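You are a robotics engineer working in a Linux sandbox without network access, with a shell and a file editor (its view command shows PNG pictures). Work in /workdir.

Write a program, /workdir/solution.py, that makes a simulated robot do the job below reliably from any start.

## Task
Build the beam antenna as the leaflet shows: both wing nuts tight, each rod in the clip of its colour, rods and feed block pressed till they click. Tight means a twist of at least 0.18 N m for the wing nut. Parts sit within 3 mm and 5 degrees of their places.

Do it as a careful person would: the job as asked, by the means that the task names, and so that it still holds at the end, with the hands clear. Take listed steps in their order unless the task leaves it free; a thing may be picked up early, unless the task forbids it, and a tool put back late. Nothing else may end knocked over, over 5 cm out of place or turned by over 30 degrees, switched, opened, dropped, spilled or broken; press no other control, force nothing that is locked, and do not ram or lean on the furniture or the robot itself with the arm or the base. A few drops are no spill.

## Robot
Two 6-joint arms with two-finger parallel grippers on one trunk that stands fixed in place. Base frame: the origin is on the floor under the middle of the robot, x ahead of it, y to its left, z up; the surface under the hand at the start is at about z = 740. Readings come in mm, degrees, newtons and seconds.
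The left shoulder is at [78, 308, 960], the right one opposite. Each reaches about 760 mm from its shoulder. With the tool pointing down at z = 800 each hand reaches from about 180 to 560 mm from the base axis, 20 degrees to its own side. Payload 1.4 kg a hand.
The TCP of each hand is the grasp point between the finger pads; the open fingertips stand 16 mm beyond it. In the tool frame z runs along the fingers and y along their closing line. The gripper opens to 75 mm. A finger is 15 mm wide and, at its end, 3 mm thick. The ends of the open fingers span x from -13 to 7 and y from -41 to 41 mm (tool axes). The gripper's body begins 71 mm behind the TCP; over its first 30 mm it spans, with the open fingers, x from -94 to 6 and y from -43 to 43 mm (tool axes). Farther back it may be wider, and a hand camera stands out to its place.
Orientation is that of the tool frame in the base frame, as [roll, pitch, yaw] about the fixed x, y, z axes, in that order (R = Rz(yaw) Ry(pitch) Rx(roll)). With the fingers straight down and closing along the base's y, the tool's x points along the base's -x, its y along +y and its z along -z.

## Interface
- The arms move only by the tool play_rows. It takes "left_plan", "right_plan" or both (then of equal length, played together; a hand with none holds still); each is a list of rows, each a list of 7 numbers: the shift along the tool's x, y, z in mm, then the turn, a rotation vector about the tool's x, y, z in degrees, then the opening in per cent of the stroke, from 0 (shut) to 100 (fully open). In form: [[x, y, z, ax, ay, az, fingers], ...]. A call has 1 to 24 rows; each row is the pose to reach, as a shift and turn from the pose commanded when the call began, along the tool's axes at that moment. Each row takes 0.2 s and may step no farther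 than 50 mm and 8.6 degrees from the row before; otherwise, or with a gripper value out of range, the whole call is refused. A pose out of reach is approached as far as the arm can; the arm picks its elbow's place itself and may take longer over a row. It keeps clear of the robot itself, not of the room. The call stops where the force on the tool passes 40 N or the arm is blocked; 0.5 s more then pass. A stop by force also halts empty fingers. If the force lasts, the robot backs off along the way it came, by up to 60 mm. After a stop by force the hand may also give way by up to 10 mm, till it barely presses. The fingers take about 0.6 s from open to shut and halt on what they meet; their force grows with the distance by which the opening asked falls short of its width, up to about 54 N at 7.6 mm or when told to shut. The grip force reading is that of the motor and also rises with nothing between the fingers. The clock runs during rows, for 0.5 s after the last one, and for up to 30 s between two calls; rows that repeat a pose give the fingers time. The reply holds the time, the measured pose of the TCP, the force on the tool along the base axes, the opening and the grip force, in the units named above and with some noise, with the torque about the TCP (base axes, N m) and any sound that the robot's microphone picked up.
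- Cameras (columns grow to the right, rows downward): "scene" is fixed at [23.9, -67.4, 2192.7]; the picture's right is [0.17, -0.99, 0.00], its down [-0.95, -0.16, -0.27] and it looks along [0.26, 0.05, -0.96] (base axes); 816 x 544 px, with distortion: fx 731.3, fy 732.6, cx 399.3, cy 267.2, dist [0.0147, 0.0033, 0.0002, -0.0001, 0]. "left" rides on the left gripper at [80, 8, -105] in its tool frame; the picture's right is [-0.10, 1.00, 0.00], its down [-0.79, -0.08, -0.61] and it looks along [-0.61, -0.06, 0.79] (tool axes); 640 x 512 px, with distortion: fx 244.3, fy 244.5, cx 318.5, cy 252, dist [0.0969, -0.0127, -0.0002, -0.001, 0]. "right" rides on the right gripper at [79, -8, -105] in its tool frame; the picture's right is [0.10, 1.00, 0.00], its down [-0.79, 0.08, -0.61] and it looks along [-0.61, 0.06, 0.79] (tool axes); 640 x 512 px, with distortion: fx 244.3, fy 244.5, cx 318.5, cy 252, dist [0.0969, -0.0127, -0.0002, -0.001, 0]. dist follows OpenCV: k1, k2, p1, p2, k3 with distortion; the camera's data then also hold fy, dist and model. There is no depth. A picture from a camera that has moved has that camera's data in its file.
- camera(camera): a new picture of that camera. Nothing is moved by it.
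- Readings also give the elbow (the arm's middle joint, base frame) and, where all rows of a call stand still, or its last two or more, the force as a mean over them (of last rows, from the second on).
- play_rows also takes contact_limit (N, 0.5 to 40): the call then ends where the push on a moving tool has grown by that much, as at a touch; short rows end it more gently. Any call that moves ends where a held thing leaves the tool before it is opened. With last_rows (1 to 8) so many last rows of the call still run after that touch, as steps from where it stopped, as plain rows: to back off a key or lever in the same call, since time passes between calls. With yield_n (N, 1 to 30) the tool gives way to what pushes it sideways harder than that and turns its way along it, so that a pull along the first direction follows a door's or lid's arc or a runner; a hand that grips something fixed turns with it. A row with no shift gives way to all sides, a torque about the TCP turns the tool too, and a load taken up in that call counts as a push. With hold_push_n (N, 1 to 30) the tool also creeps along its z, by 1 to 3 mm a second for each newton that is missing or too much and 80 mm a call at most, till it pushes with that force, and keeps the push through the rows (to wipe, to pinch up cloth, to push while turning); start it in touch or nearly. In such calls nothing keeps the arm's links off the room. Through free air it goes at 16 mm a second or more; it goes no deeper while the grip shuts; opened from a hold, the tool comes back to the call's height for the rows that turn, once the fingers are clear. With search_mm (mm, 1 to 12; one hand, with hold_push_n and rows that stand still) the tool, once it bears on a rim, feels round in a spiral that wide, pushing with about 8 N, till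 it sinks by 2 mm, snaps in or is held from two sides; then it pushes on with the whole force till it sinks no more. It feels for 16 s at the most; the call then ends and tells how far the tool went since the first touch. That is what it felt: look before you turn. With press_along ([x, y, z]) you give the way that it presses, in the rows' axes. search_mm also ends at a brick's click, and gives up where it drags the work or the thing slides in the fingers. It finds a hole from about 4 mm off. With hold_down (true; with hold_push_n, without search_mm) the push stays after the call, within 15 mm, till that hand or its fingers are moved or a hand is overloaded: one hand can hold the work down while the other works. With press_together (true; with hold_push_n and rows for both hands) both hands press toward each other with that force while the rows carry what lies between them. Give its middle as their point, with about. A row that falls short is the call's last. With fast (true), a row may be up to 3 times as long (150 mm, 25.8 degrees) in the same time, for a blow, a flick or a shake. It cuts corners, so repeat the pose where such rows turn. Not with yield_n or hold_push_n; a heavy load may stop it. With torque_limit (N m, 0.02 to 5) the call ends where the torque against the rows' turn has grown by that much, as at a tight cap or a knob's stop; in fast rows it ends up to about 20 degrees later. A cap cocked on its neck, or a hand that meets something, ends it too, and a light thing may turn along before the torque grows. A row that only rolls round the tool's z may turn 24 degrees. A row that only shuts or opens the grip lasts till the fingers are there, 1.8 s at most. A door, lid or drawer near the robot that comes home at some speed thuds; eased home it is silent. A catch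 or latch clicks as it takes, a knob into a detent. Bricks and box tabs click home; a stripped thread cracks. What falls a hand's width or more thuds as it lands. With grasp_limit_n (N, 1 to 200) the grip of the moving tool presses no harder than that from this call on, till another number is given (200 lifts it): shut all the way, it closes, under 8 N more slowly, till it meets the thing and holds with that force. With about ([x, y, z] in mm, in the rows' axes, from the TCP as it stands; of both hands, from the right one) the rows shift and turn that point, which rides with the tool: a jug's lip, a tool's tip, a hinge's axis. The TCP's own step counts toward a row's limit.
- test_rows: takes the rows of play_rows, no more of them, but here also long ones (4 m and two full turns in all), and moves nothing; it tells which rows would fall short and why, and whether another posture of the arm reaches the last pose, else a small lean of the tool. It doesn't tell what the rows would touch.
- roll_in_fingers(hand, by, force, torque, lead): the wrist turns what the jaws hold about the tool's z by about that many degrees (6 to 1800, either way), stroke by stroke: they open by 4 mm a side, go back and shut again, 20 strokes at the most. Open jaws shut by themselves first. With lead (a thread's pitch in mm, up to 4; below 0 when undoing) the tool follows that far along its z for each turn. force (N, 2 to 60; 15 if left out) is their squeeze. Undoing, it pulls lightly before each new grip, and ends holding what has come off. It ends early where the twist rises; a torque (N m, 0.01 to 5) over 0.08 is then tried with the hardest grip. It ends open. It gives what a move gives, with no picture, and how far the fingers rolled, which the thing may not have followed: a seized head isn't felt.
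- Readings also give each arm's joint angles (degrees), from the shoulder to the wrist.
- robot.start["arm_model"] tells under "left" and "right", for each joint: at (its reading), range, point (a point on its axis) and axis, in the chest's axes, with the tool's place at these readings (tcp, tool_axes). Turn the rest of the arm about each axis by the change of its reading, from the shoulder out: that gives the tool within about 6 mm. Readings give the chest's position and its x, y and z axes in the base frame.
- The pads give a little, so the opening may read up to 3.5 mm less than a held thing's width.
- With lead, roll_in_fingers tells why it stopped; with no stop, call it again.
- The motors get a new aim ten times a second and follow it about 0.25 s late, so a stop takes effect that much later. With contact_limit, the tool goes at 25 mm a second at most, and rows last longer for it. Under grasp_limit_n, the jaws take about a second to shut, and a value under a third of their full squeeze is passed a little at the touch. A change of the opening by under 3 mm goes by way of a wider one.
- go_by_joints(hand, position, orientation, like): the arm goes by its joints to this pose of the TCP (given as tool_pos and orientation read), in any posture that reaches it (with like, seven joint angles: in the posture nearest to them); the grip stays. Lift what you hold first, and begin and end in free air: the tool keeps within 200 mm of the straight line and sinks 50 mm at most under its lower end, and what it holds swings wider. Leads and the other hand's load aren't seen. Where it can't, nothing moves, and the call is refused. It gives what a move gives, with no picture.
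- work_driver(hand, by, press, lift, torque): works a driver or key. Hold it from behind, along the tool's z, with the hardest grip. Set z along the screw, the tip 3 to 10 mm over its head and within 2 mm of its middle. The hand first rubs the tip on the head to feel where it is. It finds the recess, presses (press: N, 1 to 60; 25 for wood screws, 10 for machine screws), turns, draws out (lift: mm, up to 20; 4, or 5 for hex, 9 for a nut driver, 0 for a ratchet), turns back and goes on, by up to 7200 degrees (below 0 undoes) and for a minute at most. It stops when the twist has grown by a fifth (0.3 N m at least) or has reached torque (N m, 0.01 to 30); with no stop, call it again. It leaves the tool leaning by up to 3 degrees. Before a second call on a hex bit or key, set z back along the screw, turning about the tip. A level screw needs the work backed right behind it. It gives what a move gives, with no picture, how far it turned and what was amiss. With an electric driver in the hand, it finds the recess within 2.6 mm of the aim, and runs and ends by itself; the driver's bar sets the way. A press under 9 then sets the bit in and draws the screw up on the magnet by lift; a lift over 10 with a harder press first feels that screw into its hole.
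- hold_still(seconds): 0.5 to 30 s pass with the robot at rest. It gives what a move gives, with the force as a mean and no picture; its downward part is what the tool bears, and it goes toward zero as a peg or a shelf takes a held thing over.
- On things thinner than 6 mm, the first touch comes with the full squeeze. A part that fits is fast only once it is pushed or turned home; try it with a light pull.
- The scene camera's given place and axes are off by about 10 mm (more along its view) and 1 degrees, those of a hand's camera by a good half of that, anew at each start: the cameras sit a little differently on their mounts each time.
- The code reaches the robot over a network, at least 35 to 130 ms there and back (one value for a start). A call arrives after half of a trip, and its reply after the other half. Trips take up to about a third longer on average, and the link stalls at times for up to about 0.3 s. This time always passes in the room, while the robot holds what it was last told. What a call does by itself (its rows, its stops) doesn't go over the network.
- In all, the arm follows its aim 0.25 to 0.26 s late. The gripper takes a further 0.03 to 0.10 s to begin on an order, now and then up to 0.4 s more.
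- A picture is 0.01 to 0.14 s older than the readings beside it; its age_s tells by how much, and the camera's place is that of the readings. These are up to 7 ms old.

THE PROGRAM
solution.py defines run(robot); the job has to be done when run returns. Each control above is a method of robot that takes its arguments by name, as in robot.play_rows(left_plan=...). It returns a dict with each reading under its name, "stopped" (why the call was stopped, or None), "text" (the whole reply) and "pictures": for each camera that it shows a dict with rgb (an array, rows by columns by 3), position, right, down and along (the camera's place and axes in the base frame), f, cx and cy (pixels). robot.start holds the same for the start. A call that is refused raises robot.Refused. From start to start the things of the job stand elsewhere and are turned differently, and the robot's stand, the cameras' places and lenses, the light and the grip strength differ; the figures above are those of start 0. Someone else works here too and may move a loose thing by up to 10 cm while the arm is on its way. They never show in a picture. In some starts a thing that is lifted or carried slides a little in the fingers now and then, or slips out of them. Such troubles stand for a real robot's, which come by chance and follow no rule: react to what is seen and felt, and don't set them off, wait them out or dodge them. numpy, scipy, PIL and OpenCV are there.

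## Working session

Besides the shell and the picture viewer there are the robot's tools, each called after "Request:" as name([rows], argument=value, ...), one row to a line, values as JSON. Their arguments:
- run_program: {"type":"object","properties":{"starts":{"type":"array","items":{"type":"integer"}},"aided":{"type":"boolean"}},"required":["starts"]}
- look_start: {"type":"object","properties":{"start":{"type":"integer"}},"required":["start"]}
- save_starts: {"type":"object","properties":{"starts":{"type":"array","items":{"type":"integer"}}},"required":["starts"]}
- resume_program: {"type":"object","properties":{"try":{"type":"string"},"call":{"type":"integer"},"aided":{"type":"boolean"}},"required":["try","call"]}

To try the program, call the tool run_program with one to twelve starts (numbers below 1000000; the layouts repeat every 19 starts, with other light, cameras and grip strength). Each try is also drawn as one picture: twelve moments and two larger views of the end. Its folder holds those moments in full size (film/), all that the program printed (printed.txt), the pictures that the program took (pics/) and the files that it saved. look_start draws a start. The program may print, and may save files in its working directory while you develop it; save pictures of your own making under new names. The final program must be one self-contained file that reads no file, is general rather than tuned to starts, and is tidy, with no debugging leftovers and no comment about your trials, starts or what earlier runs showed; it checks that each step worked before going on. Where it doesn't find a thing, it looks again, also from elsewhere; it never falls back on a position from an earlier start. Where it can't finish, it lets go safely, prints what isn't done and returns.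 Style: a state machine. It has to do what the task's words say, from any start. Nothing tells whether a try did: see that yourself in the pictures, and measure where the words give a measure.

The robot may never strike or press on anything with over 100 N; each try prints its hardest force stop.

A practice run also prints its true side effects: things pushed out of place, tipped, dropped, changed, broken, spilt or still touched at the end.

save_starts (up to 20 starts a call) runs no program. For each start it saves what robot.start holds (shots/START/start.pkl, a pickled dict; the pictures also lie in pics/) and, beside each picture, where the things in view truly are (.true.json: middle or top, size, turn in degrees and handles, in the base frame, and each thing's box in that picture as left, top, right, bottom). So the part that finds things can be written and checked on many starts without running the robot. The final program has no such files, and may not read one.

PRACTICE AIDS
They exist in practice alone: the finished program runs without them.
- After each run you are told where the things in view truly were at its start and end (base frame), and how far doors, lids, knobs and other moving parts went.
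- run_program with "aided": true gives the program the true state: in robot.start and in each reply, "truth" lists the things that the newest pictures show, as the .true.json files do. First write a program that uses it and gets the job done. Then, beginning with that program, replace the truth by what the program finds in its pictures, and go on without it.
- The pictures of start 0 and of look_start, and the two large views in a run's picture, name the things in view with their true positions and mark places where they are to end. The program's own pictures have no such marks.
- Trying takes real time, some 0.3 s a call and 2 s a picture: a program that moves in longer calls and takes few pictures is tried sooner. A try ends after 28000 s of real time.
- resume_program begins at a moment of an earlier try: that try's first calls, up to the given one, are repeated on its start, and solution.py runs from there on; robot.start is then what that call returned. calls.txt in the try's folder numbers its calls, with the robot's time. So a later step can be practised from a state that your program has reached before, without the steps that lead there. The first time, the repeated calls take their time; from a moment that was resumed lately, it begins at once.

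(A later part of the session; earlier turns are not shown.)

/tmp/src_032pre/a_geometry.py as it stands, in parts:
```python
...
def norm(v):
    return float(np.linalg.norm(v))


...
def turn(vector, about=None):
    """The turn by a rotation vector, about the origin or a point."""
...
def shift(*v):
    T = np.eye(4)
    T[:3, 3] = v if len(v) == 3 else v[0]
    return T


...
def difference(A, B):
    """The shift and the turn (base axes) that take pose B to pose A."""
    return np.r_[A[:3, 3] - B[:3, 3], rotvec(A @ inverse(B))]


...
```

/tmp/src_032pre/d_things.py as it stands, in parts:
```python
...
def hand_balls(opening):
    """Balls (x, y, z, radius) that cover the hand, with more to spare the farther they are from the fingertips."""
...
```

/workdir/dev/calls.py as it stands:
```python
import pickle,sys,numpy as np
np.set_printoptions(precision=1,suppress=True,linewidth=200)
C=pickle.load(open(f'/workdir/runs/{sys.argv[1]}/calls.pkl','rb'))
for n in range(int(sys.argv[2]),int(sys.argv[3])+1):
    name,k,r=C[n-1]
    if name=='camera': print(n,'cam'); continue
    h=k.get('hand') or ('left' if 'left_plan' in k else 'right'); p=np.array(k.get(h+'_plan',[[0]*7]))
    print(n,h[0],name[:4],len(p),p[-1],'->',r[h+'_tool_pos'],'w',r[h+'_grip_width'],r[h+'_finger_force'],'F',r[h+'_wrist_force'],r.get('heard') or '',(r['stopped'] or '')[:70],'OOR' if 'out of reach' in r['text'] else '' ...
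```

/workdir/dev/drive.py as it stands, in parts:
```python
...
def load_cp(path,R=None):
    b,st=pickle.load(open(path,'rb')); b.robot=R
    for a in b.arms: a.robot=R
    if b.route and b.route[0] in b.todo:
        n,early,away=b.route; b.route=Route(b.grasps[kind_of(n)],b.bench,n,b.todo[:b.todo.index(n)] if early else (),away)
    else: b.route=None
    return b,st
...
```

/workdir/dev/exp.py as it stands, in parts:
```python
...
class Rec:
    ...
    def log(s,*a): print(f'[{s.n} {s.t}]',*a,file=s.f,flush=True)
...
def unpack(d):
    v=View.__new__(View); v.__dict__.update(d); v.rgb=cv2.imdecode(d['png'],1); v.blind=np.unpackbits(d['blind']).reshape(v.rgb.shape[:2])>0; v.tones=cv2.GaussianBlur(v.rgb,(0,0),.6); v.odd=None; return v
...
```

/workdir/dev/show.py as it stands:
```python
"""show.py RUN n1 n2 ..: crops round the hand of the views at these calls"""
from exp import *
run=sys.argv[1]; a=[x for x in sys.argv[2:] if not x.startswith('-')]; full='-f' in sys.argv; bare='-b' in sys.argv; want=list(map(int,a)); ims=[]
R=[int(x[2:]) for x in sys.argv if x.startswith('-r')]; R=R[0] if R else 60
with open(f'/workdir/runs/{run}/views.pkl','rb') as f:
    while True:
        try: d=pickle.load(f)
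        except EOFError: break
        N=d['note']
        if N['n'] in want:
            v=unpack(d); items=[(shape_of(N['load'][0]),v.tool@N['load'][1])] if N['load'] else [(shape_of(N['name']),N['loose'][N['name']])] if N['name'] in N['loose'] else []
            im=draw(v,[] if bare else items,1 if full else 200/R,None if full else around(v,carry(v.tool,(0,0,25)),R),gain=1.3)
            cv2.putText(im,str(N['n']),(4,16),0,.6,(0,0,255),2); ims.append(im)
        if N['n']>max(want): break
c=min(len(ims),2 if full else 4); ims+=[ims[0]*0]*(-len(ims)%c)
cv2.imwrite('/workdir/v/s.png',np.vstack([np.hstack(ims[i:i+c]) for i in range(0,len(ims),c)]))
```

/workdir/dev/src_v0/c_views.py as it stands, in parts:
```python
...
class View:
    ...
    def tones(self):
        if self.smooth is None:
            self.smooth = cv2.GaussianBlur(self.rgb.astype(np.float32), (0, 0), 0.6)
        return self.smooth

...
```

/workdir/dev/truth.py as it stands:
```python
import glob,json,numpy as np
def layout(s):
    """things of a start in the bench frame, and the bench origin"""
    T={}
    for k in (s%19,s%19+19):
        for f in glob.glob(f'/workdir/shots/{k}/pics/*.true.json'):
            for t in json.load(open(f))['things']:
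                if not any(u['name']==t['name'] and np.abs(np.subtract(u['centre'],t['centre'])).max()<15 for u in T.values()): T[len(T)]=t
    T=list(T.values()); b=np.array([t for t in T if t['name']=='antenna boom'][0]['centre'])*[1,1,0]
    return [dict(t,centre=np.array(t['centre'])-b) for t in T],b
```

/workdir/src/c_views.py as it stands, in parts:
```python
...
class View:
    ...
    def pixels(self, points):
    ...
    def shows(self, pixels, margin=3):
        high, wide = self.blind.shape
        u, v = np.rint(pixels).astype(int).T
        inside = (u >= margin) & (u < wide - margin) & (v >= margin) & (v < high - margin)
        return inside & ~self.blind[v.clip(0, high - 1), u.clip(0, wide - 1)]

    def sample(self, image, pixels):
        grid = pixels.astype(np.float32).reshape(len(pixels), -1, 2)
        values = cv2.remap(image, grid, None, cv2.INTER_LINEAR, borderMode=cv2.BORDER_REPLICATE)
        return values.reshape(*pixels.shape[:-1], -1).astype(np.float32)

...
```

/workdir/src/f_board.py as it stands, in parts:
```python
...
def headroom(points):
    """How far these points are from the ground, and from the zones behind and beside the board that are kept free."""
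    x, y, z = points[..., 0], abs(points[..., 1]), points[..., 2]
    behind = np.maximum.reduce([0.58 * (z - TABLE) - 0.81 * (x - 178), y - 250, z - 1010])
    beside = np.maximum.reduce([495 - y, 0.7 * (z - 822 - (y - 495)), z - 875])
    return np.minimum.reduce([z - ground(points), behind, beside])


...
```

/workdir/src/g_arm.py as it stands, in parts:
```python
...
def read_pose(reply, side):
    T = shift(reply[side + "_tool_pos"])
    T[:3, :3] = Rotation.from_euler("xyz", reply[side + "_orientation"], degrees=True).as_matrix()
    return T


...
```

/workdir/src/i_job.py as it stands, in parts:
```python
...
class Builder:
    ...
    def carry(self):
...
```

```bash
cd /workdir && cat > dev/t53.py <<'E'
from exp import *
import glob
rows=[]
for f in sorted(glob.glob('/workdir/runs/0[23]*/calls.pkl')):
    run=f.split('/')[3]
    if run<'025': continue
    cmd={}; t=None
    for i,(name,k,r) in enumerate(pickle.load(open(f,'rb'))):
        if name=='camera': t=r.get('t',t); continue
        h=k.get('hand') or ('left' if 'left_plan' in k else 'right'); M=read_pose(r,h)
        if name=='go_by_joints':
            T=shift(k['position']); T[:3,:3]=Rotation.from_euler('xyz',k['orientation'],True).as_matrix(); cmd[h]=T
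        elif name=='play_rows' and h in cmd:
            p=np.array(k[h+'_plan'][-1]); cmd[h]=cmd[h]@shift(p[:3])@turn(p[3:6])
            if r['stopped'] or 'out of reach' in r['text']: cmd={h:M}
            else: rows.append((run,i+1,h,'torque_limit' in k,len(k[h+'_plan']),r['t']-t,*difference(M,cmd[h])[:3],*r[h+'_wrist_force']))
        t=r.get('t',t)
pickle.dump(rows,open('/tmp/drift.pkl','wb'))
A=np.array([r[3:] for r in rows],float); tq=A[:,0]>0
print(len(A),tq.sum()); ex=A[:,2]-0.2*A[:,1]
print('extra time, torque calls',np.percentile(ex[tq],[0,5,50,95,99,100]))
for j in (3,4,5): print(np.percentile(A[:,j],[0,.1,1,50,99,99.9,100]),np.percentile(A[tq,j],[0,.1,1,50,99,99.9,100]))
# lasting offsets: median over 9 following calls
import itertools
for (run,h),g in itertools.groupby(sorted(rows,key=lambda r:(r[0],r[2],r[1])),key=lambda r:(r[0],r[2])):
    g=list(g); B=np.array([r[6:9] for r in g])
    if len(B)<25: continue
    m=np.array([np.median(B[i:i+21],0) for i in range(len(B)-21)]); i=np.linalg.norm(m,axis=1).argmax()
    if norm(m[i])>5: print(run,h,g[i][1],m[i])
E
cd dev && python t53.py
```

```text
18656 1289
extra time, torque calls [0.5 0.5 0.6 1.1 2.6 3.9]
[-18.04  -9.99  -6.1    0.29  17.2   40.83  95.91] [-11.48  -8.25  -4.01  -0.06   2.92   3.81   3.92]
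[-43.67 -17.21  -6.04   0.01   5.81  20.41  49.22] [-4.91 -3.1  -2.63  0.51  3.49  4.41  6.05]
[-34.19 -18.89 -14.52   3.12  29.2   57.42  79.94] [-11.74  -9.81  -6.75  -2.6    7.41   8.3   10.05]
025_start0 left 167 [-1.   -0.41 -7.09]
025_start0 right 148 [ 1.51 -1.8   7.6 ]
025_start1 left 307 [ 2.52 -0.2   6.34]
025_start1 right 138 [1.79 1.04 7.85]
025_start2 right 195 [2.33 1.39 9.33]
025_start4 left 217 [ 1.76 -4.35 14.33]
025_start4 right 95 [1.13 0.68 9.57]
025_start6 left 282 [ 0.29 -1.76  6.23]
025_start6 right 425 [ 0.94 -0.26 11.09]
026_start39 left 31 [1.92 0.84 6.7 ]
026_start39 right 203 [2.37 1.78 7.13]
026_start40 left 41 [-0.76 -0.26  5.05]
026_start40 right 181 [1.06 2.32 8.17]
026_start41 left 53 [ 2.34 -0.01  5.31]
026_start42 left 15 [1.65 1.   5.54]
026_start43 left 478 [ 1.67 -0.55  6.47]
026_start44 left 385 [ 3.18  1.87 14.59]
026_start45 left 79 [-2.23  0.75 -7.06]
026_start46 left 207 [ 3.34 -1.19  5.87]
026_start47 left 361 [ 2.4  -0.12  5.94]
027_start0 left 59 [-0.3  -1.18  4.85]
027_start13 left 116 [2.27 0.71 7.44]
027_start7 left 45 [2.45 0.23 6.33]
027_start8 left 114 [ 1.21 -0.79  5.34]
029_start48 left 238 [-3.88 -2.16  6.1 ]
029_start49 left 43 [1.43 0.02 5.37]
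029_start50 left 356 [ 1.86 -0.74  7.57]
029_start51 left 185 [1.9  1.18 8.12]
029_start52 left 313 [2.16 0.75 7.06]
029_start53 left 232 [15.01  4.4  12.43]
029_start54 left 307 [2.89 0.53 8.25]
029_start54 right 24 [0.02 1.24 5.73]
029_start55 left 361 [1.65 0.28 6.83]
029_start56 left 204 [ 1.47 -2.71  8.29]
030_start58 left 177 [2.62 0.52 8.35]
030_start58 right 648 [2.33 0.07 6.46]
030_start59 left 11 [0.52 0.86 5.85]
030_start59 right 204 [1.55 1.85 8.78]
030_start60 left 354 [ 2.5  -0.15  4.77]
030_start60 right 595 [2.34 0.3  5.46]
030_start61 left 443 [2.81 0.57 7.61]
030_start61 right 745 [1.39 0.3  6.57]
030_start62 left 427 [ 2.1  -0.06  6.94]
030_start62 right 477 [-0.48 -1.44  6.79]
030_start63 left 525 [ 2.34 -0.66  7.2 ]
030_start63 right 579 [ 1.76 -1.23  6.24]
030_start64 left 62 [ 2.04 -1.43  6.68]
030_start64 right 589 [1.21 0.25 5.  ]
030_start65 left 40 [ 0.1  -0.48  7.46]
030_start65 right 538 [ 1.99 -0.15  6.56]
030_start66 left 399 [ 4.57  3.91 22.86]
030_start66 right 592 [0.97 0.15 5.61]
030_start67 left 251 [-7.8  -3.18 12.27]
030_start67 right 37 [ 0.29 -2.46  6.01]
031_start38 left 188 [3.21 0.52 4.63]
031_start38 right 214 [1.91 1.93 5.97]
031_start39 left 391 [-1.77 -3.5   8.11]
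031_start39 right 318 [ 0.97 18.02 13.59]
031_start40 left 40 [0.63 0.31 5.57]
031_start40 right 1317 [  6.38 -14.48  19.51]
031_start41 left 32 [1.5  0.05 5.44]
031_start42 left 259 [-3.44 -1.54 -7.16]
031_start42 right 491 [ 1.41 -1.2   6.28]
031_start43 left 489 [2.39 0.05 5.34]
031_start43 right 229 [-2.47 -0.74 -4.31]
033_start70 left 195 [2.04 1.06 6.8 ]
```

```bash
cd /workdir && cat > dev/t54.py <<'E'
import pickle,numpy as np,sys
np.set_printoptions(precision=1,suppress=True,linewidth=200)
rows=pickle.load(open('/tmp/drift.pkl','rb'))
for run,a,b in (('030_start66',370,425),('025_start4',205,235)):
    for r in rows:
        if r[0]==run and a<=r[1]<=b: print(r[0],r[1],r[2][0],'TQ' if r[3] else '  ',r[4],round(r[5]-.2*r[4],1),np.array(r[6:9]),np.array(r[9:]))
A=np.array([r[3:] for r in rows],float); tq=A[:,0]>0; ex=A[:,2]-0.2*A[:,1]
print(np.histogram(ex[tq],np.arange(.45,4.1,.1))[0])
E
python dev/t54.py; cat lg
```

```text
030_start66 370 l    3 0.5 [3.3 1.2 8.1] [-0.3 -0.8  2.4]
030_start66 371 l    3 0.6 [-1.3  2.3  4.5] [0.  0.2 1.9]
030_start66 372 l    3 0.8 [0.  1.6 3.8] [ 0.3 -0.1 -0.5]
030_start66 373 l    6 0.5 [ -4.3  -1.  -11.5] [-0.6 -1.5 -1.3]
030_start66 376 l    12 1.0 [-0.2 -1.  -2.8] [ 0.8  1.5 -0.9]
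030_start66 377 l    6 0.6 [2.9 0.2 6.5] [-0.3 -1.2  0.8]
030_start66 379 l    4 0.9 [-1.4  0.1  2.3] [-1.2 -0.5  0.6]
030_start66 380 l    3 0.5 [-0.7  0.4  1.1] [-0.5 -0.7  0.4]
030_start66 381 l    4 0.6 [2.6 0.5 5.5] [ 1.2 -0.6  0.6]
030_start66 382 l    3 0.6 [-3.3 -1.3  0.3] [-1.7 -0.2  1.1]
030_start66 383 l    3 0.6 [-3.3 -1.3 -6.2] [ 0.2 -0.9 -0.5]
030_start66 384 l    3 0.5 [ 2.   0.8 -1.9] [1.3 0.6 0.9]
030_start66 385 l    3 0.6 [ 0.3 -0.3 -1.4] [ 0.4 -0.2 -0.8]
030_start66 386 l    4 0.7 [-0.9 -0.7 -2.6] [ 1.   0.8 -0.1]
030_start66 388 l    6 1.2 [-3.7 -0.3 -6.6] [-0.1  0.4 -1.7]
030_start66 390 l    11 1.0 [-0.4  1.4  2.5] [-2.   0.2  0.3]
030_start66 392 l    4 0.9 [3.1 1.2 5.6] [ 1.2 -0.1  0.3]
030_start66 393 l    4 0.6 [ 2.5 -0.5  8.2] [-0.6  0.6  2.6]
030_start66 394 l    3 0.8 [ 2.1 -0.7  6.8] [-0.3 -0.1  0.8]
030_start66 395 l    7 0.5 [-4.9  1.3 -8.9] [ 0.1  0.6 -0.4]
030_start66 397 l    24 2.6 [-0.6 -1.2  1.6] [-1.4 -0.7 -0.7]
030_start66 398 l    8 0.6 [ 0.  -0.6  2. ] [-0.5 -1.2 -0.5]
030_start66 399 l    6 0.5 [ 4.6  1.1 24.5] [-2.3 -3.  11. ]
030_start66 401 l    5 0.8 [ 5.6 14.2 22.9] [-1.2  0.4 12.8]
030_start66 402 l    3 0.6 [ 7.8 19.3 29.4] [-1.2  0.3 16.9]
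030_start66 403 l    3 0.5 [ 8.5 21.7 32.3] [-2.7  0.7 18.4]
030_start66 404 l    6 0.6 [ 7.  28.4 27. ] [-3.4  2.6 15.1]
030_start66 405 l    3 0.8 [10.2 40.3 32.2] [-3.   5.4 22. ]
030_start66 406 l    3 0.5 [11.  45.3 34. ] [-3.7  4.9 21.9]
030_start66 407 l    3 0.6 [11.3 47.7 34.1] [-4.2  4.1 23.7]
030_start66 408 l    3 0.5 [11.4 48.7 33.7] [-3.9  5.1 24.4]
030_start66 409 l    3 0.6 [11.7 49.2 33.7] [-4.7  3.6 24.7]
030_start66 410 l    3 0.5 [11.7 49.  33.7] [-5.4  3.2 24.6]
030_start66 411 l    8 0.6 [-4.8 -2.3 -8. ] [ 0.6 -0.9 -1.5]
030_start66 413 l    24 3.2 [ 0.8 -1.8  4.3] [-2.3 -2.   1.2]
030_start66 414 l    7 0.6 [ 0.1 -1.1  4.2] [-1.6  0.1  0.8]
030_start66 415 l    6 0.5 [2.  2.8 5.9] [-0.2  0.2  0.5]
030_start66 417 l    4 1.0 [3.7 2.5 7. ] [-0.2  0.5  0. ]
030_start66 418 l    4 0.6 [3.2 3.3 6.5] [-0.7  0.   1.7]
030_start66 419 l    4 0.7 [3.1 3.  6.2] [-0.2  0.3  0.7]
030_start66 421 l    6 0.8 [-3.1 -3.1 -6.6] [-0.5  0.4 -0.6]
030_start66 423 l    24 1.0 [-2.8  3.1  1.1] [-2.4  0.1 -1.2]
030_start66 424 l    8 0.5 [-2.8  3.9  1.8] [-1.7  0.4  0.1]
025_start4 205 l    7 0.8 [ 5.2 -2.1 14.4] [-0.6  0.8  1.7]
025_start4 207 l    5 0.7 [ -1.8  -1.2 -10.4] [ 0.8 -1.6 -0.6]
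025_start4 209 l    7 0.8 [ 5.  -2.2 13.6] [ 0.2 -0.1  0.7]
025_start4 211 l    6 0.8 [-1.1 -3.2 -7.1] [ 1.2 -0.6 -1.1]
025_start4 213 l    7 0.8 [ 2.4 -3.9 14.9] [-1.2  1.4  1.4]
025_start4 215 l    5 0.7 [ -4.3   4.2 -17. ] [ 0.8  0.5 -0.7]
025_start4 217 l    7 0.8 [ 3.2 -4.5 14.9] [-1.3 -0.6  1.2]
025_start4 219 l    5 0.8 [ -0.5   2.2 -11.2] [ 0.4 -0.7 -1.1]
025_start4 221 l    7 0.9 [ 1.3 -4.3 14.6] [-0.4  0.1  1.4]
025_start4 223 l    5 0.8 [ -2.5   4.5 -14.1] [0.8 0.4 0.2]
025_start4 225 l    7 0.8 [ 2.5 -4.9 15.1] [-0.3 -0.2  1.6]
025_start4 227 l    5 0.7 [  0.5   3.6 -12.5] [-0.4  0.  -0.4]
025_start4 229 l    7 0.8 [ 3.1 -5.  15.1] [-0.2 -0.2  2.5]
025_start4 231 l    6 0.7 [ -3.2   4.1 -15.2] [ 0.4  0.2 -0.3]
025_start4 233 l    7 0.8 [ 2.6 -6.5 14.4] [0.3 0.  1.7]
025_start4 235 l    6 0.8 [ 1.9  2.  -9.8] [ 0.7 -0.7 -0.8]
[209 717 170  77  14  31   8   7   3   8   3   1   2   6   1   0   0   5   3   0   2  10   1   0   0   2   1   0   1   4   0   0   0   2   1   0]cat: lg: No such file or directory
```

```bash
cd /workdir && ls dev/lg && dev/lg 030_start66 394 426 | cut -c1-200; python - <<'E'
import pickle,numpy as np,sys
np.set_printoptions(precision=1,suppress=True,linewidth=200)
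rows=pickle.load(open('/tmp/drift.pkl','rb'))
n=0
for i,r in enumerate(rows):
    if r[3] and r[5]-.2*r[4]>1.15 and r[0]<'031':
        print(r[0],r[1],r[2][0],r[4],round(r[5]-.2*r[4],1),np.array(r[6:9]),np.array(r[9:]),'before',np.array(rows[i-1][6:9]),'after',np.array(rows[i+1][6:9])); n+=1
        if n>30: break
print()
for i,r in enumerate(rows):
    if r[3] and (abs(r[8])>8.4 or abs(r[6])>6) and r[0]<'031':
        print(r[0],r[1],r[2][0],r[4],round(r[5]-.2*r[4],1),np.array(r[6:9]),np.array(r[9:]),'before',np.array(rows[i-1][6:9]),'after',np.array(rows[i+1][6:9]))
E
```

```text
dev/lg
396 follow black 0.67 0.6 [0.0 -0.8 -0.0 0.0 -0.0 -0.2 ] [0.0 -0.7 -0.3 -0.4 0.0 -0.2]
396 == CHOOSE
396 plan black 2.64 left 28 40.0 False 49.99
396 == PICK black
400 follow black 0.75 0.8 [0.0 -0.3 0.1 -0.0 -0.0 0.0] [0.1 -1.6 0.0 -1.4 -0.2 0.0]
409 at grasp [-3.59 -25.6 -15.7 -6.9 -0.3 -1.3] [-4.7 3.6 24.7]
412 follow black 0.8 0.8 [0.14 -0.6 -0.0 -0.3 -0.0 0.1 ] [0.1 -1.6 -0.3 -0.9 -0.1 0.0]
412 == CHOOSE
412 plan black 2.94 left 28 40.0 False 40.41
412 == PICK black
416 follow black 0.64 0.6 [-0.0 0.8 0.1 0.3 0.0 -0.1] [-0.0 0.8 -0.3 0.8 0.2 -0.2]
418 at grasp [-0.04 0.3 -0.4 0.2 -0.0 0.0] [-0.7 0. 1.7]
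420 grip 27.2 0.68 0.6 [-0.5 0.2 -0.1 0.4 0.1 -1.7] [-0.0 0.0 -0.5 0.7 0.0 -0.0]
420 lift out 1 [0. 0. 26.]
421 == CARRY black
422 load 0.75 0.7 27.2 [-0.0 0.0 0.0 0.0 -0.0 0.0] [-0.3 0.0 0.2 0.0 -0.4 0.1 ]
422 destination 1.0 True [0.21 119.0 785.6]
424 == INSERT black
425 load 0.76 0.7 27.0 [0.0 -0.0 -0.0 0.0 0.5 0.0] [0.2 -0.0 -0.2 -0.0 2.1 0.0]
026_start39 98 r 13 1.2 [1.  0.9 7.2] [-2.7 -3.  -0.5] before [ 5.  -0.9 12.4] after [-5.   5.   5.6]
026_start39 211 r 13 1.2 [2.3 0.7 7.7] [ 0.6 -0.4  0.3] before [1.5 1.5 7.1] after [2.2 0.8 7.2]
026_start40 229 r 14 1.4 [-2.5 -4.9 -1.4] [-2.2 -2.5 -0.2] before [ 3.8  0.2 11.3] after [ 1.7 -0.9  4. ]
026_start41 118 l 22 1.8 [-0.3  1.6 -4.6] [1.2 0.  0.8] before [-1.1  0.7 -5.8] after [-1.4 -0.3 -4.6]
026_start41 154 l 22 2.6 [-1.4  0.8 -2.7] [ 0.7 -0.7  2.1] before [ 3.2 -0.1  8.2] after [-2.2 -0.3 -2.8]
026_start41 352 l 14 1.5 [-0.6  1.3 -1.8] [ 0.6 -0.4  2.6] before [ 2.8  1.2 10.6] after [-3.1 -0.3  4.5]
026_start41 381 l 22 1.7 [-0.7  0.8 -5.4] [ 1.3 -0.3 -0.3] before [ 1.6 -3.8  6.3] after [-0.5  0.9 -5.2]
026_start41 457 l 22 1.4 [ 0.6  3.1 -4.6] [ 2.4 -1.6 -0.2] before [ 2.7 -0.3  6.8] after [-0.4  1.2 -4.9]
026_start43 347 l 22 1.4 [-0.8  2.  -4.6] [ 0.8 -0.9  1.2] before [ 2.4 -2.2  6.2] after [-1.2  0.5 -4.4]
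026_start43 374 l 22 2.2 [-0.9  1.7 -4. ] [0.9 0.8 2. ] before [ 2.4 -2.5  7. ] after [-1.9 -0.5 -4. ]
026_start44 158 l 23 1.3 [-2.6  2.1 -4.1] [ 0.8  0.4 -0.8] before [ 1.8 -1.2  8.2] after [-1.4 -0.4 -3.8]
026_start45 340 l 22 3.3 [-0.2  2.5 -3.3] [0.4 0.6 1. ] before [ 2.3 -0.1  8.1] after [-1.1  0.5 -3.2]
026_start45 351 l 23 3.0 [-0.3  2.  -4. ] [ 0.8 -0.5  1.4] before [0.9 1.5 2.8] after [-0.9  0.5 -4.2]
026_start45 361 l 22 3.4 [-0.6  2.  -4.8] [0.4 0.9 0.7] before [ 2.1 -1.2  6.7] after [-1.4  0.7 -4.7]
026_start46 120 l 22 1.4 [ 0.4  2.7 -4.1] [ 1.4 -1.8  1.6] before [ 1.3 -3.2  7.7] after [-0.6  0.6 -4. ]
026_start47 107 l 23 2.7 [-0.7  3.5 -4.2] [2.3 0.  1.6] before [1.7 0.6 7.7] after [-0.6  1.1 -4.2]
026_start47 157 l 22 2.3 [-1.1  3.  -4.7] [1.7 0.3 0.7] before [2.3 0.2 7.3] after [-1.5  0.7 -5. ]
026_start47 166 l 22 1.9 [-1.7  2.2 -4.1] [2.5 0.6 1.7] before [2.6 0.4 7.9] after [-1.6  0.4 -4. ]
026_start47 177 l 22 3.4 [-1.   3.3 -5.8] [ 2.3 -1.2  0.1] before [-3.  -0.2 -8. ] after [-0.9  1.3 -6.1]
026_start47 197 l 22 2.6 [-0.9  2.9 -5.9] [ 2.6  0.9 -0.8] before [-1.3  1.1 -6.3] after [-1.1  0.4 -6. ]
026_start47 263 l 22 2.2 [1.2 4.4 4.1] [-0.8  1.5  1.3] before [-0.8  0.4  0.5] after [ 0.8 -0.5  3.5]
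026_start47 292 l 22 1.5 [1.5 1.9 4.6] [-1.7  1.2  0.8] before [3.  0.1 7.8] after [ 0.8 -1.5  4.6]
026_start47 332 l 22 2.5 [0.8 1.7 4.2] [-2.   0.7 -0.3] before [-1.4 -2.8  0.6] after [ 0.5 -2.   4.4]
027_start5 100 l 22 2.6 [-0.9  2.8 -4.7] [ 1.1 -0.4  0.4] before [1.9 1.1 5.9] after [-0.9  1.  -4.7]
027_start8 97 l 21 1.8 [-0.7  1.2 -5.4] [ 0.7 -0.9  0.4] before [2.2 0.6 6.6] after [-1.9  1.1 -5.4]
029_start49 151 l 22 2.6 [-0.4  0.5 -5.8] [ 0.9  0.5 -0.2] before [ 2.9 -3.6  4.9] after [-1.2 -0.8 -5.9]
029_start49 180 l 22 3.4 [-0.7  1.9 -4.7] [ 3.7 -2.4 -0.9] before [-0.8 -1.9  3.7] after [-1.8 -0.3 -5.2]
029_start49 350 l 22 3.8 [-0.2  3.  -5.6] [ 1.1 -0.5 -0.9] before [4.1 1.  5.3] after [-1.1  1.4 -5.9]
029_start52 248 l 14 1.4 [0.9 0.1 3.4] [-4.   0.4 -0.2] before [2.8 0.2 7.4] after [ 1.8 -0.6  4. ]
029_start53 346 l 22 1.5 [0.5 1.1 3.5] [ 1.9 -0.8 -0.1] before [ 1.2 -3.3  6.8] after [-0.4 -2.4  3.1]
029_start53 366 l 22 2.2 [-0.7 -0.5  5.5] [-1.4  0.9 -1.2] before [ 1.6 -3.   9.3] after [-1.7 -2.1  5.2]

027_start8 142 l 22 1.0 [-1.5  4.3 -9.3] [ 0.9  0.2 -2.3] before [ 2.4 -0.8  7.1] after [-0.3 -1.3  3.6]
029_start54 286 l 14 0.6 [-7.7  2.5 -5.9] [-1.2 -0.8 -1.8] before [ 2.3 -3.3  9.5] after [-0.2  0.5 -1. ]
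029_start54 311 l 14 0.6 [-7.4  2.  -5. ] [-4.2  1.2 -2.7] before [3.5 1.4 8.4] after [ 1.5 -0.3  4.5]
029_start54 389 l 15 0.7 [-8.   1.1 -6.1] [-4.9  0.6 -1.4] before [4.1 1.2 9.1] after [ 0.6 -1.3  2.6]
029_start54 397 l 14 0.6 [-8.4  1.8 -6.7] [-4.7  0.2 -2.3] before [ 3.  -0.3  7.8] after [-0.1 -0.5  2.3]
029_start54 522 l 15 0.7 [-6.7  2.2 -6.1] [-4.1 -0.4 -2.6] before [ 2.7 -0.7  8.7] after [0.7 0.3 2.1]
029_start54 531 l 14 0.8 [-6.8  0.7 -5.5] [-2.1  0.9 -0.4] before [ 1.   1.4 -6.9] after [ 0.1 -0.8  1.5]
029_start54 619 l 15 0.6 [-11.5   3.6 -11.7] [-2.4  1.  -3. ] before [2.5 0.2 7.6] after [-0.8  0.2 -1.4]
030_start60 240 l 8 0.8 [ 2.7 -0.  10.1] [ 0.2 -0.5  5. ] before [ 1.8  0.  10.4] after [ -4.9  -0.7 -13.2]
030_start65 273 l 22 1.0 [-2.4  3.  -9.2] [-1.2  0.9 -3.5] before [-0.2  2.  -6.7] after [-1.1 -2.4  3.5]
030_start65 309 l 22 0.7 [-2.   3.5 -9.6] [-1.9  2.4 -1.8] before [ 0.4 -3.9  6.9] after [-0.  -2.2  3.6]
030_start65 318 l 22 0.7 [-2.3  2.9 -9.9] [ 1.3 -0.5 -2.5] before [ 0.9 -3.5  6.5] after [-0.8 -2.1  3.1]
030_start65 327 l 22 1.8 [-3.   3.1 -8.7] [-1.3  0.  -3.9] before [ 0.5 -3.6  7.9] after [-1.8 -2.3  4.2]
030_start65 336 l 22 1.0 [-2.   3.2 -8.7] [-0.1  0.3 -2.5] before [ 3.1 -0.8  7.8] after [-0.2 -2.1  4.2]
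```

```bash
cd /workdir && python dev/calls.py 030_start66 396 413 | cut -c1-170; cd dev; python show.py 030_start66 396 400 412 416 -f; python - <<'E'
from drive import *
b,st=load_cp('/workdir/runs/030_start66/cp/396.pkl')
print(b.bench.loose['black'], b.arms[0].base, b.arms[0].calibration.stand)
E
```

```text
396 cam
397 l play 24 [-22.8  26.2  -6.1  60.   18.9 144.1  53.3] -> [436.1, 327.3, 818.6] w 40.2 0.1 F [-1.4, -0.7, -0.7]   
398 l play 8 [-18.1  16.3  -3.    0.   -7.6  25.2  53.3] -> [460.5, 326.8, 825.0] w 40.2 0.1 F [-0.5, -1.2, -0.5]   
399 l play 6 [23.2 -0.1 17.9  0.1 -0.1 -0.3 53.3] -> [462.0, 328.4, 818.3] w 40.2 0.1 F [-2.3, -3.0, 11.0]   
400 cam
401 l play 5 [-1.1 -1.5 18.   0.8  0.4 -0.1 53.3] -> [463.1, 326.5, 806.5] w 40.2 0.1 F [-1.2, 0.4, 12.8]   
402 l play 3 [ 2.8 -1.8  8.5  0.5 -1.4  0.3 53.3] -> [463.4, 326.3, 805.8] w 40.2 0.1 F [-1.2, 0.3, 16.9]   
403 l play 3 [ 1.3 -1.   3.9  0.2 -0.7  0.1 53.3] -> [463.1, 326.2, 805.4] w 40.2 0.0 F [-2.7, 0.7, 18.4]   
404 l play 6 [-2.7  3.7  6.5 -0.7  2.2 -0.3 53.3] -> [466.0, 326.7, 798.0] w 40.2 0.1 F [-3.4, 2.6, 15.1]   
405 l play 3 [-0.2 -4.4 14.   1.1 -2.5  0.4 53.3] -> [465.8, 326.8, 795.1] w 40.2 0.0 F [-3.0, 5.4, 22.0]   
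406 l play 3 [-1.  -1.9  6.   0.4 -1.4  0.  53.3] -> [465.2, 326.1, 794.5] w 40.2 0.1 F [-3.7, 4.9, 21.9]   
407 l play 3 [-0.6 -0.5  2.5  0.1 -0.8 -0.  53.3] -> [465.3, 326.1, 793.7] w 40.2 0.1 F [-4.2, 4.1, 23.7]   
408 l play 3 [-0.5 -0.2  1.   0.  -0.4 -0.  53.3] -> [465.3, 325.9, 793.2] w 40.2 0.1 F [-3.9, 5.1, 24.4]   
409 l play 3 [-0.4 -0.   0.3 -0.  -0.2 -0.1 53.3] -> [465.6, 325.9, 793.3] w 40.2 0.0 F [-4.7, 3.6, 24.7]   
410 l play 3 [ 0.   0.   0.   0.   0.   0.  53.3] -> [465.6, 325.7, 793.3] w 40.2 0.1 F [-5.4, 3.2, 24.6]   
411 l play 8 [-15.2  13.2 -98.9  -5.   12.8   1.1  53.3] -> [460.3, 350.6, 816.7] w 40.2 0.1 F [0.6, -0.9, -1.5]   
412 cam
413 l play 24 [ -24.8  -17.1   15.3   -2.5    3.4 -162.3   53.3] -> [454.9, 319.9, 835.8] w 40.2 0.1 F [-2.3, -2.0, 1.2]   
[[  0.    -0.99  -0.15 -45.98]
 [  0.    -0.15   0.99 267.06]
 [ -1.    -0.     0.   761.35]
 [  0.     0.     0.     1.  ]] [-466.83  277.    920.93] [[   1.     -0.     -0.02 -510.68]
 [   0.      1.     -0.    -22.89]
 [   0.02    0.      1.      1.15]
 [   0.      0.      0.      1.  ]]
```

View /workdir/v/s.png

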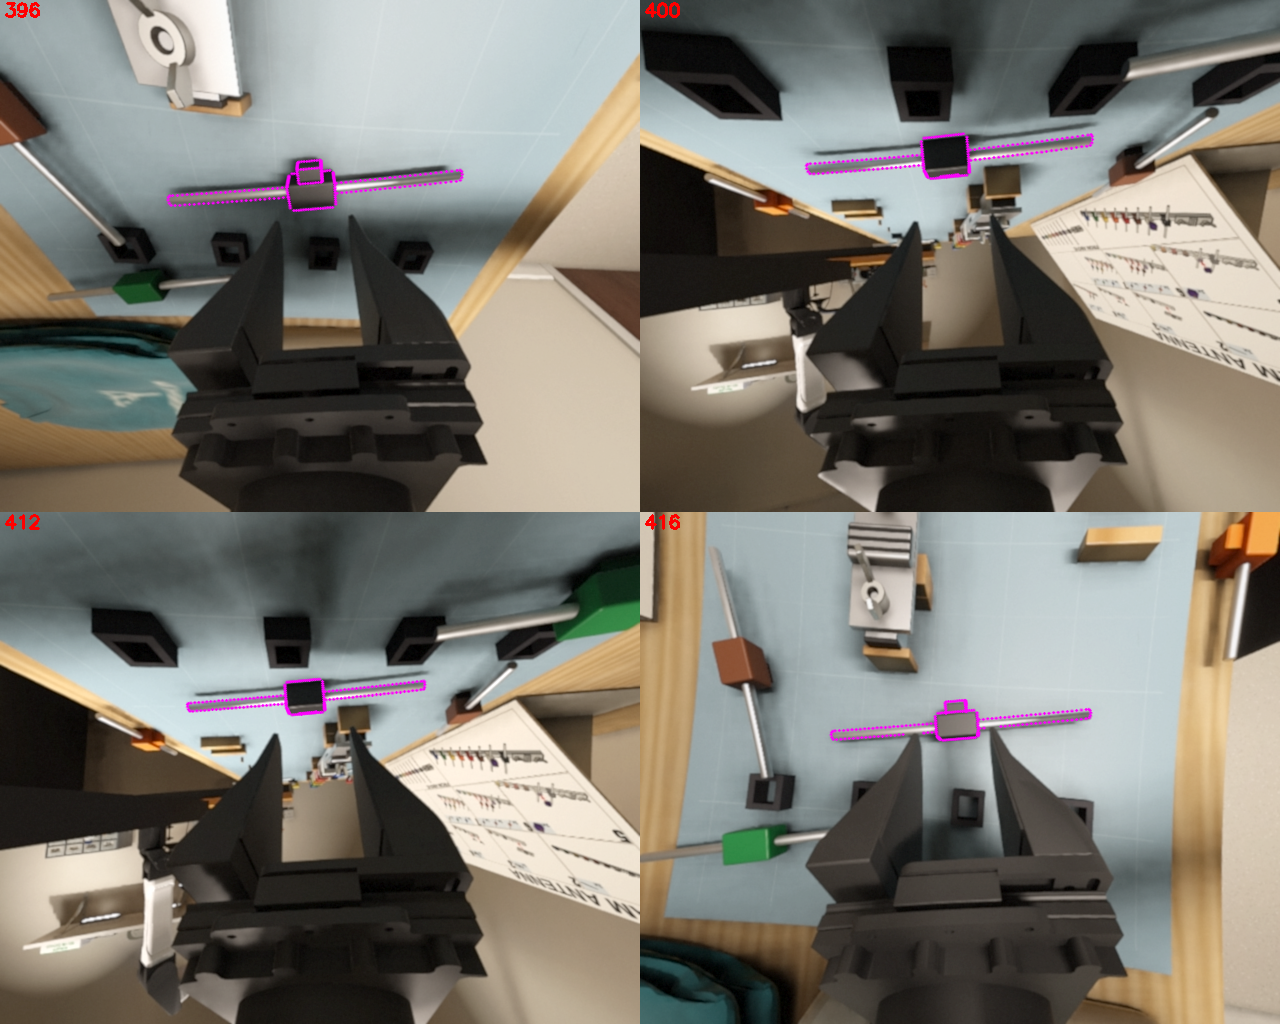

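```bash
cd /workdir/dev && python - <<'E'
from drive import *
from truth import layout
with open('/workdir/runs/030_start66/views.pkl','rb') as f:
    while True:
        d=pickle.load(f)
        if d['note']['n'] in(400,412):
            T=d['tool']; print(d['note']['n'],'cam',d['pose'][:3,3],'tcp',T[:3,3],'z',T[:3,2],'x',T[:3,0],'wrist',carry(T,(-44,0,-230)))
            B=hand_balls(40); P=carry(T,B[:,:3]); h=headroom(P)-B[:,3]; k=h.argsort()[:4]; print(B[k],P[k],h[k])
        if d['note']['n']>412: break
for s in range(19):
    try: L,o=layout(s)
    except Exception as e: print(s,e); continue
    print(s,[(t['name'][:14],t['centre'].round().tolist(),t.get('size'),t.get('yaw')) for t in L if not any(k in t['name'] for k in('antenna','nut','feed','bracket'))])
E
grep -h -o '"name": "[a-z -]*"' /workdir/shots/*/pics/*.true.json | sort | uniq -c
```

```text
400 cam [-60.81 438.66 828.23] tcp [-50.15 310.22 818.43] z [ 0.12 -0.76 -0.64] x [-0.09  0.64 -0.77] wrist [ -74.35  456.01 1000.07]
[[  85.      8.   -112.     15.  ]
 [  85.     -8.   -112.     15.  ]
 [  65.      0.   -115.     11.  ]
 [   4.29  -21.49   14.7     1.55]] [[-63.86 450.21 825.47]
 [-79.67 447.75 825.34]
 [-70.28 438.51 842.65]
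 [-69.97 298.55 805.5 ]] [29.79 32.25 45.49 51.95]
412 cam [-63.35 459.27 842.95] tcp [-50.42 333.28 817.04] z [ 0.13 -0.67 -0.73] x [-0.11  0.73 -0.68] wrist [ -74.77  454.74 1015.76]
[[  85.      8.   -112.     15.  ]
 [  85.     -8.   -112.     15.  ]
 [  65.      0.   -115.     11.  ]
 [   4.29  -21.49   14.7     1.55]] [[-66.58 470.99 841.69]
 [-82.35 468.25 841.43]
 [-72.56 457.11 857.34]
 [-70.2  322.92 802.98]] [15.59 17.32 40.26 49.43]
0 [('teal t-shirt', [-81.0, 615.0, 778.0], None, None), ('laundry basket', [-85.0, 620.0, 780.0], [320.0, 240.0, 80.0], -90.0)]
1 [('teal t-shirt', [-81.0, 615.0, 778.0], None, None), ('laundry basket', [-85.0, 620.0, 780.0], [320.0, 240.0, 80.0], -90.0)]
2 []
3 [('teal t-shirt', [-81.0, 615.0, 778.0], None, None), ('laundry basket', [-85.0, 620.0, 780.0], [320.0, 240.0, 80.0], -90.0)]
4 [('teal t-shirt', [-81.0, 615.0, 778.0], None, None), ('laundry basket', [-85.0, 620.0, 780.0], [320.0, 240.0, 80.0], -90.0)]
5 [('teal t-shirt', [-81.0, 615.0, 778.0], None, None), ('laundry basket', [-85.0, 620.0, 780.0], [320.0, 240.0, 80.0], -90.0)]
6 []
7 []
8 []
9 [('teal t-shirt', [-81.0, 615.0, 778.0], None, None), ('laundry basket', [-85.0, 620.0, 780.0], [320.0, 240.0, 80.0], -90.0)]
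10 []
11 []
12 [('teal t-shirt', [-81.0, 615.0, 778.0], None, None), ('laundry basket', [-85.0, 620.0, 780.0], [320.0, 240.0, 80.0], -90.0)]
13 []
14 []
15 [('teal t-shirt', [-81.0, 615.0, 778.0], None, None), ('laundry basket', [-85.0, 620.0, 780.0], [320.0, 240.0, 80.0], -90.0)]
16 [('teal t-shirt', [-81.0, 615.0, 778.0], None, None), ('laundry basket', [-85.0, 620.0, 780.0], [320.0, 240.0, 80.0], -90.0)]
17 [('teal t-shirt', [-81.0, 615.0, 778.0], None, None), ('laundry basket', [-85.0, 620.0, 780.0], [320.0, 240.0, 80.0], -90.0)]
18 []
    108 "name": "antenna boom"
    108 "name": "beam antenna work board"
    114 "name": "black antenna rod"
    114 "name": "blue antenna rod"
    114 "name": "brown antenna rod"
    114 "name": "green antenna rod"
     42 "name": "laundry basket"
    114 "name": "mast bracket"
    114 "name": "orange antenna rod"
    114 "name": "purple feed block"
    114 "name": "red antenna rod"
     42 "name": "teal t-shirt"
    114 "name": "white antenna rod"
    228 "name": "wing nut"
    114 "name": "yellow antenna rod"
```

```bash
cd /workdir && cat src/a_geometry.py | sed -n 1,140p; grep -n "def " src/b_shapes.py; cat > dev/t55.py <<'E'
from exp import *
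S=pickle.load(open('/workdir/dev/surveys.pkl','rb'))
def score(V,B,p,d):
    x,y,yaw,W,L,lean=p.T; n=len(p)
    u=np.r_[np.linspace(-1,1,14),np.linspace(-1,1,8),[-1]*8,[1]*8]; s=np.r_[[0]*14,[1]*8,np.linspace(.03,.97,8),np.linspace(.03,.97,8)]
    du=np.r_[[0]*22,[1]*8,[-1]*8]; ds=np.r_[[1]*14,[-1]*8,[0]*16]
    tot=np.zeros(n)
    P=[]
    for sg in (1,-1):
        a=u*W[:,None]/2+sg*d*du; b=s*L[:,None]+sg*d*ds
        back=b*np.sin(np.radians(lean))[:,None]; c,sn=np.cos(np.radians(yaw))[:,None],np.sin(np.radians(yaw))[:,None]
        P.append(np.stack([x[:,None]+c*back-sn*a,y[:,None]+sn*back+c*a,740+b*np.cos(np.radians(lean))[:,None]],-1))
    for v,im in zip(V,B):
        px=[v.pixels(q) for q in P]; ok=(v.shows(px[0].reshape(-1,2))&v.shows(px[1].reshape(-1,2))).reshape(n,-1)
        tot+=(np.clip(v.sample(im,px[0])-v.sample(im,px[1]),-.3,.3)[...,0]*ok).sum(1)
    return tot
for run in list(S)[::2]:
    V=[unpack(d) for d in S[run]]; V=[v for v in V if v.found>.55]; B=[np.log(v.tones[...,2].astype(np.float32)+8) for v in V]
    r=np.random.default_rng(0); m=np.array([190,0,0,420,297,30.]); C=np.diag(np.square([25,45,5,5,15,4.]))
    for d in np.geomspace(30,2.5,16):
        p=r.multivariate_normal(m,C,300); sc=score(V,B,p,d); b=p[np.argsort(-sc)[:40]]; m,C=b.mean(0),.3*C+.8*np.cov(b.T)
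    print(run,int(run.split('start')[1])%19,m.round(1),round(sc.max(),1))
E
cd dev; time python t55.py
```

```text
"""Builds the beam antenna of the leaflet with a two-armed robot.

Lengths are in mm and angles in degrees; a pose is a 4 x 4 matrix in the base frame.
"""
import collections
import copy
import dataclasses
import enum
import functools
import itertools

import cv2
import numpy as np
from scipy.ndimage import gaussian_filter
from scipy.spatial import ConvexHull, cKDTree
from scipy.spatial.transform import Rotation

cv2.setNumThreads(1)

# ---------------------------------------------------------------------------- poses

X, Y, Z = np.eye(3)
DOWN = np.diag([-1.0, 1, -1, 1])


def unit(v):
    return v / np.maximum(np.linalg.norm(v, axis=-1, keepdims=True), 1e-9)


def norm(v):
    return float(np.linalg.norm(v))


def cross(a, b):
    return a[..., [1, 2, 0]] * b[..., [2, 0, 1]] - a[..., [2, 0, 1]] * b[..., [1, 2, 0]]


def turn(vector, about=None):
    """The turn by a rotation vector, about the origin or a point."""
    T = np.eye(4)
    T[:3, :3] = cv2.Rodrigues(np.radians(np.array(vector, float)))[0]
    if about is not None:
        T[:3, 3] = about - T[:3, :3] @ about
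    return T


def shift(*v):
    T = np.eye(4)
    T[:3, 3] = v if len(v) == 3 else v[0]
    return T


def frame(x, z, origin=(0, 0, 0)):
    """The pose with this z axis and an x axis as near to x as it can be."""
    z = unit(np.array(z, float))
    y = unit(cross(z, np.array(x, float)))
    T = shift(origin)
    T[:3, :3] = np.column_stack([cross(y, z), y, z])
    return T


def inverse(T):
    out = np.eye(4)
    out[:3, :3] = T[:3, :3].T
    out[:3, 3] = -T[:3, :3].T @ T[:3, 3]
    return out


def carry(T, points):
    return np.asarray(points, float) @ T[:3, :3].T + T[:3, 3]


def rotvec(T):
    return np.degrees(Rotation.from_matrix(T[:3, :3]).as_rotvec())


def angle(a, b):
    return float(np.degrees(np.arccos(np.clip(unit(a) @ unit(b), -1, 1))))


def heading(v):
    return float(np.degrees(np.arctan2(v[1], v[0])))


def difference(A, B):
    """The shift and the turn (base axes) that take pose B to pose A."""
    return np.r_[A[:3, 3] - B[:3, 3], rotvec(A @ inverse(B))]


def nudge(T, step):
    """Pose T shifted and turned about its own origin: the reverse of difference."""
    return shift(step[:3]) @ turn(step[3:], T[:3, 3]) @ T


def blend(A, B, share):
    return nudge(A, share * difference(B, A))


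def ease(share):
    share = np.clip(share, 0, 1)
    return share * share * (3 - 2 * share)
9:    def __init__(self, spacing=2.0):
13:    def edge(self, a, b, n1, n2, radius=0.0, kind=SHARP, count=None):
19:    def solid(self, corners):
31:    def box(self, low, high, radius=0.0, edges=True, foot=True):
44:    def socket(self, middle, outer, inner, low, high):
60:    def circle(self, middle, axis, radius, hole=False):
68:    def cylinder(self, a, b, radius, rims=(True, True), count=None):
80:    def plate(self, outline, half, shown):
94:    def add(self, other, pose):
102:    def done(self):
112:    def within(self, k):
116:    def contains(self, points, depth=1.0):
121:    def outline(self, eye):
132:    def hides(self, eye, points, depth=0.35):
144:def thinned(points, spacing):
150:def joined(items):
026_start38 0 [197.4  31.    1.1 418.6 186.9  27.5] 40.0
026_start40 2 [192.8 -11.1  -2.2 416.6 300.1  28.2] 39.6
026_start42 4 [200.5   8.1  -4.2 420.8 164.3  26.6] 54.5
026_start44 6 [193.3  26.   -3.5 417.  227.2  28. ] 27.9
026_start46 8 [201.9  41.3  -7.3 416.4 188.8  25.7] 36.4
029_start48 10 [203.6  31.8  -5.7 417.7 175.8  27.6] 35.1
029_start50 12 [180.6   3.1   0.4 408.4 284.7  30.4] 23.5
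029_start52 14 [196.2 -14.2  -5.8 417.8 297.9  27.5] 50.4
029_start54 16 [186.1 -18.4  -1.2 419.2 322.7  22.2] 24.9
029_start56 18 [193.7  26.6  -7.3 419.6 242.7  23.9] 32.8
030_start58 1 [195.9 -65.8  -6.6 419.5 184.8  25.2] 48.4
030_start60 3 [196.9  50.7  -4.1 419.  252.7  27.9] 36.4
030_start62 5 [191.9 -10.6   5.4 419.6 194.2  26.6] 44.8
030_start64 7 [177.2 -26.3   1.1 420.6 219.8  24.5] 36.0
030_start66 9 [197.7   7.2   2.  417.7 247.7  27.8] 43.4
real	0m8.310s
user	0m7.747s
sys	0m0.380s
```

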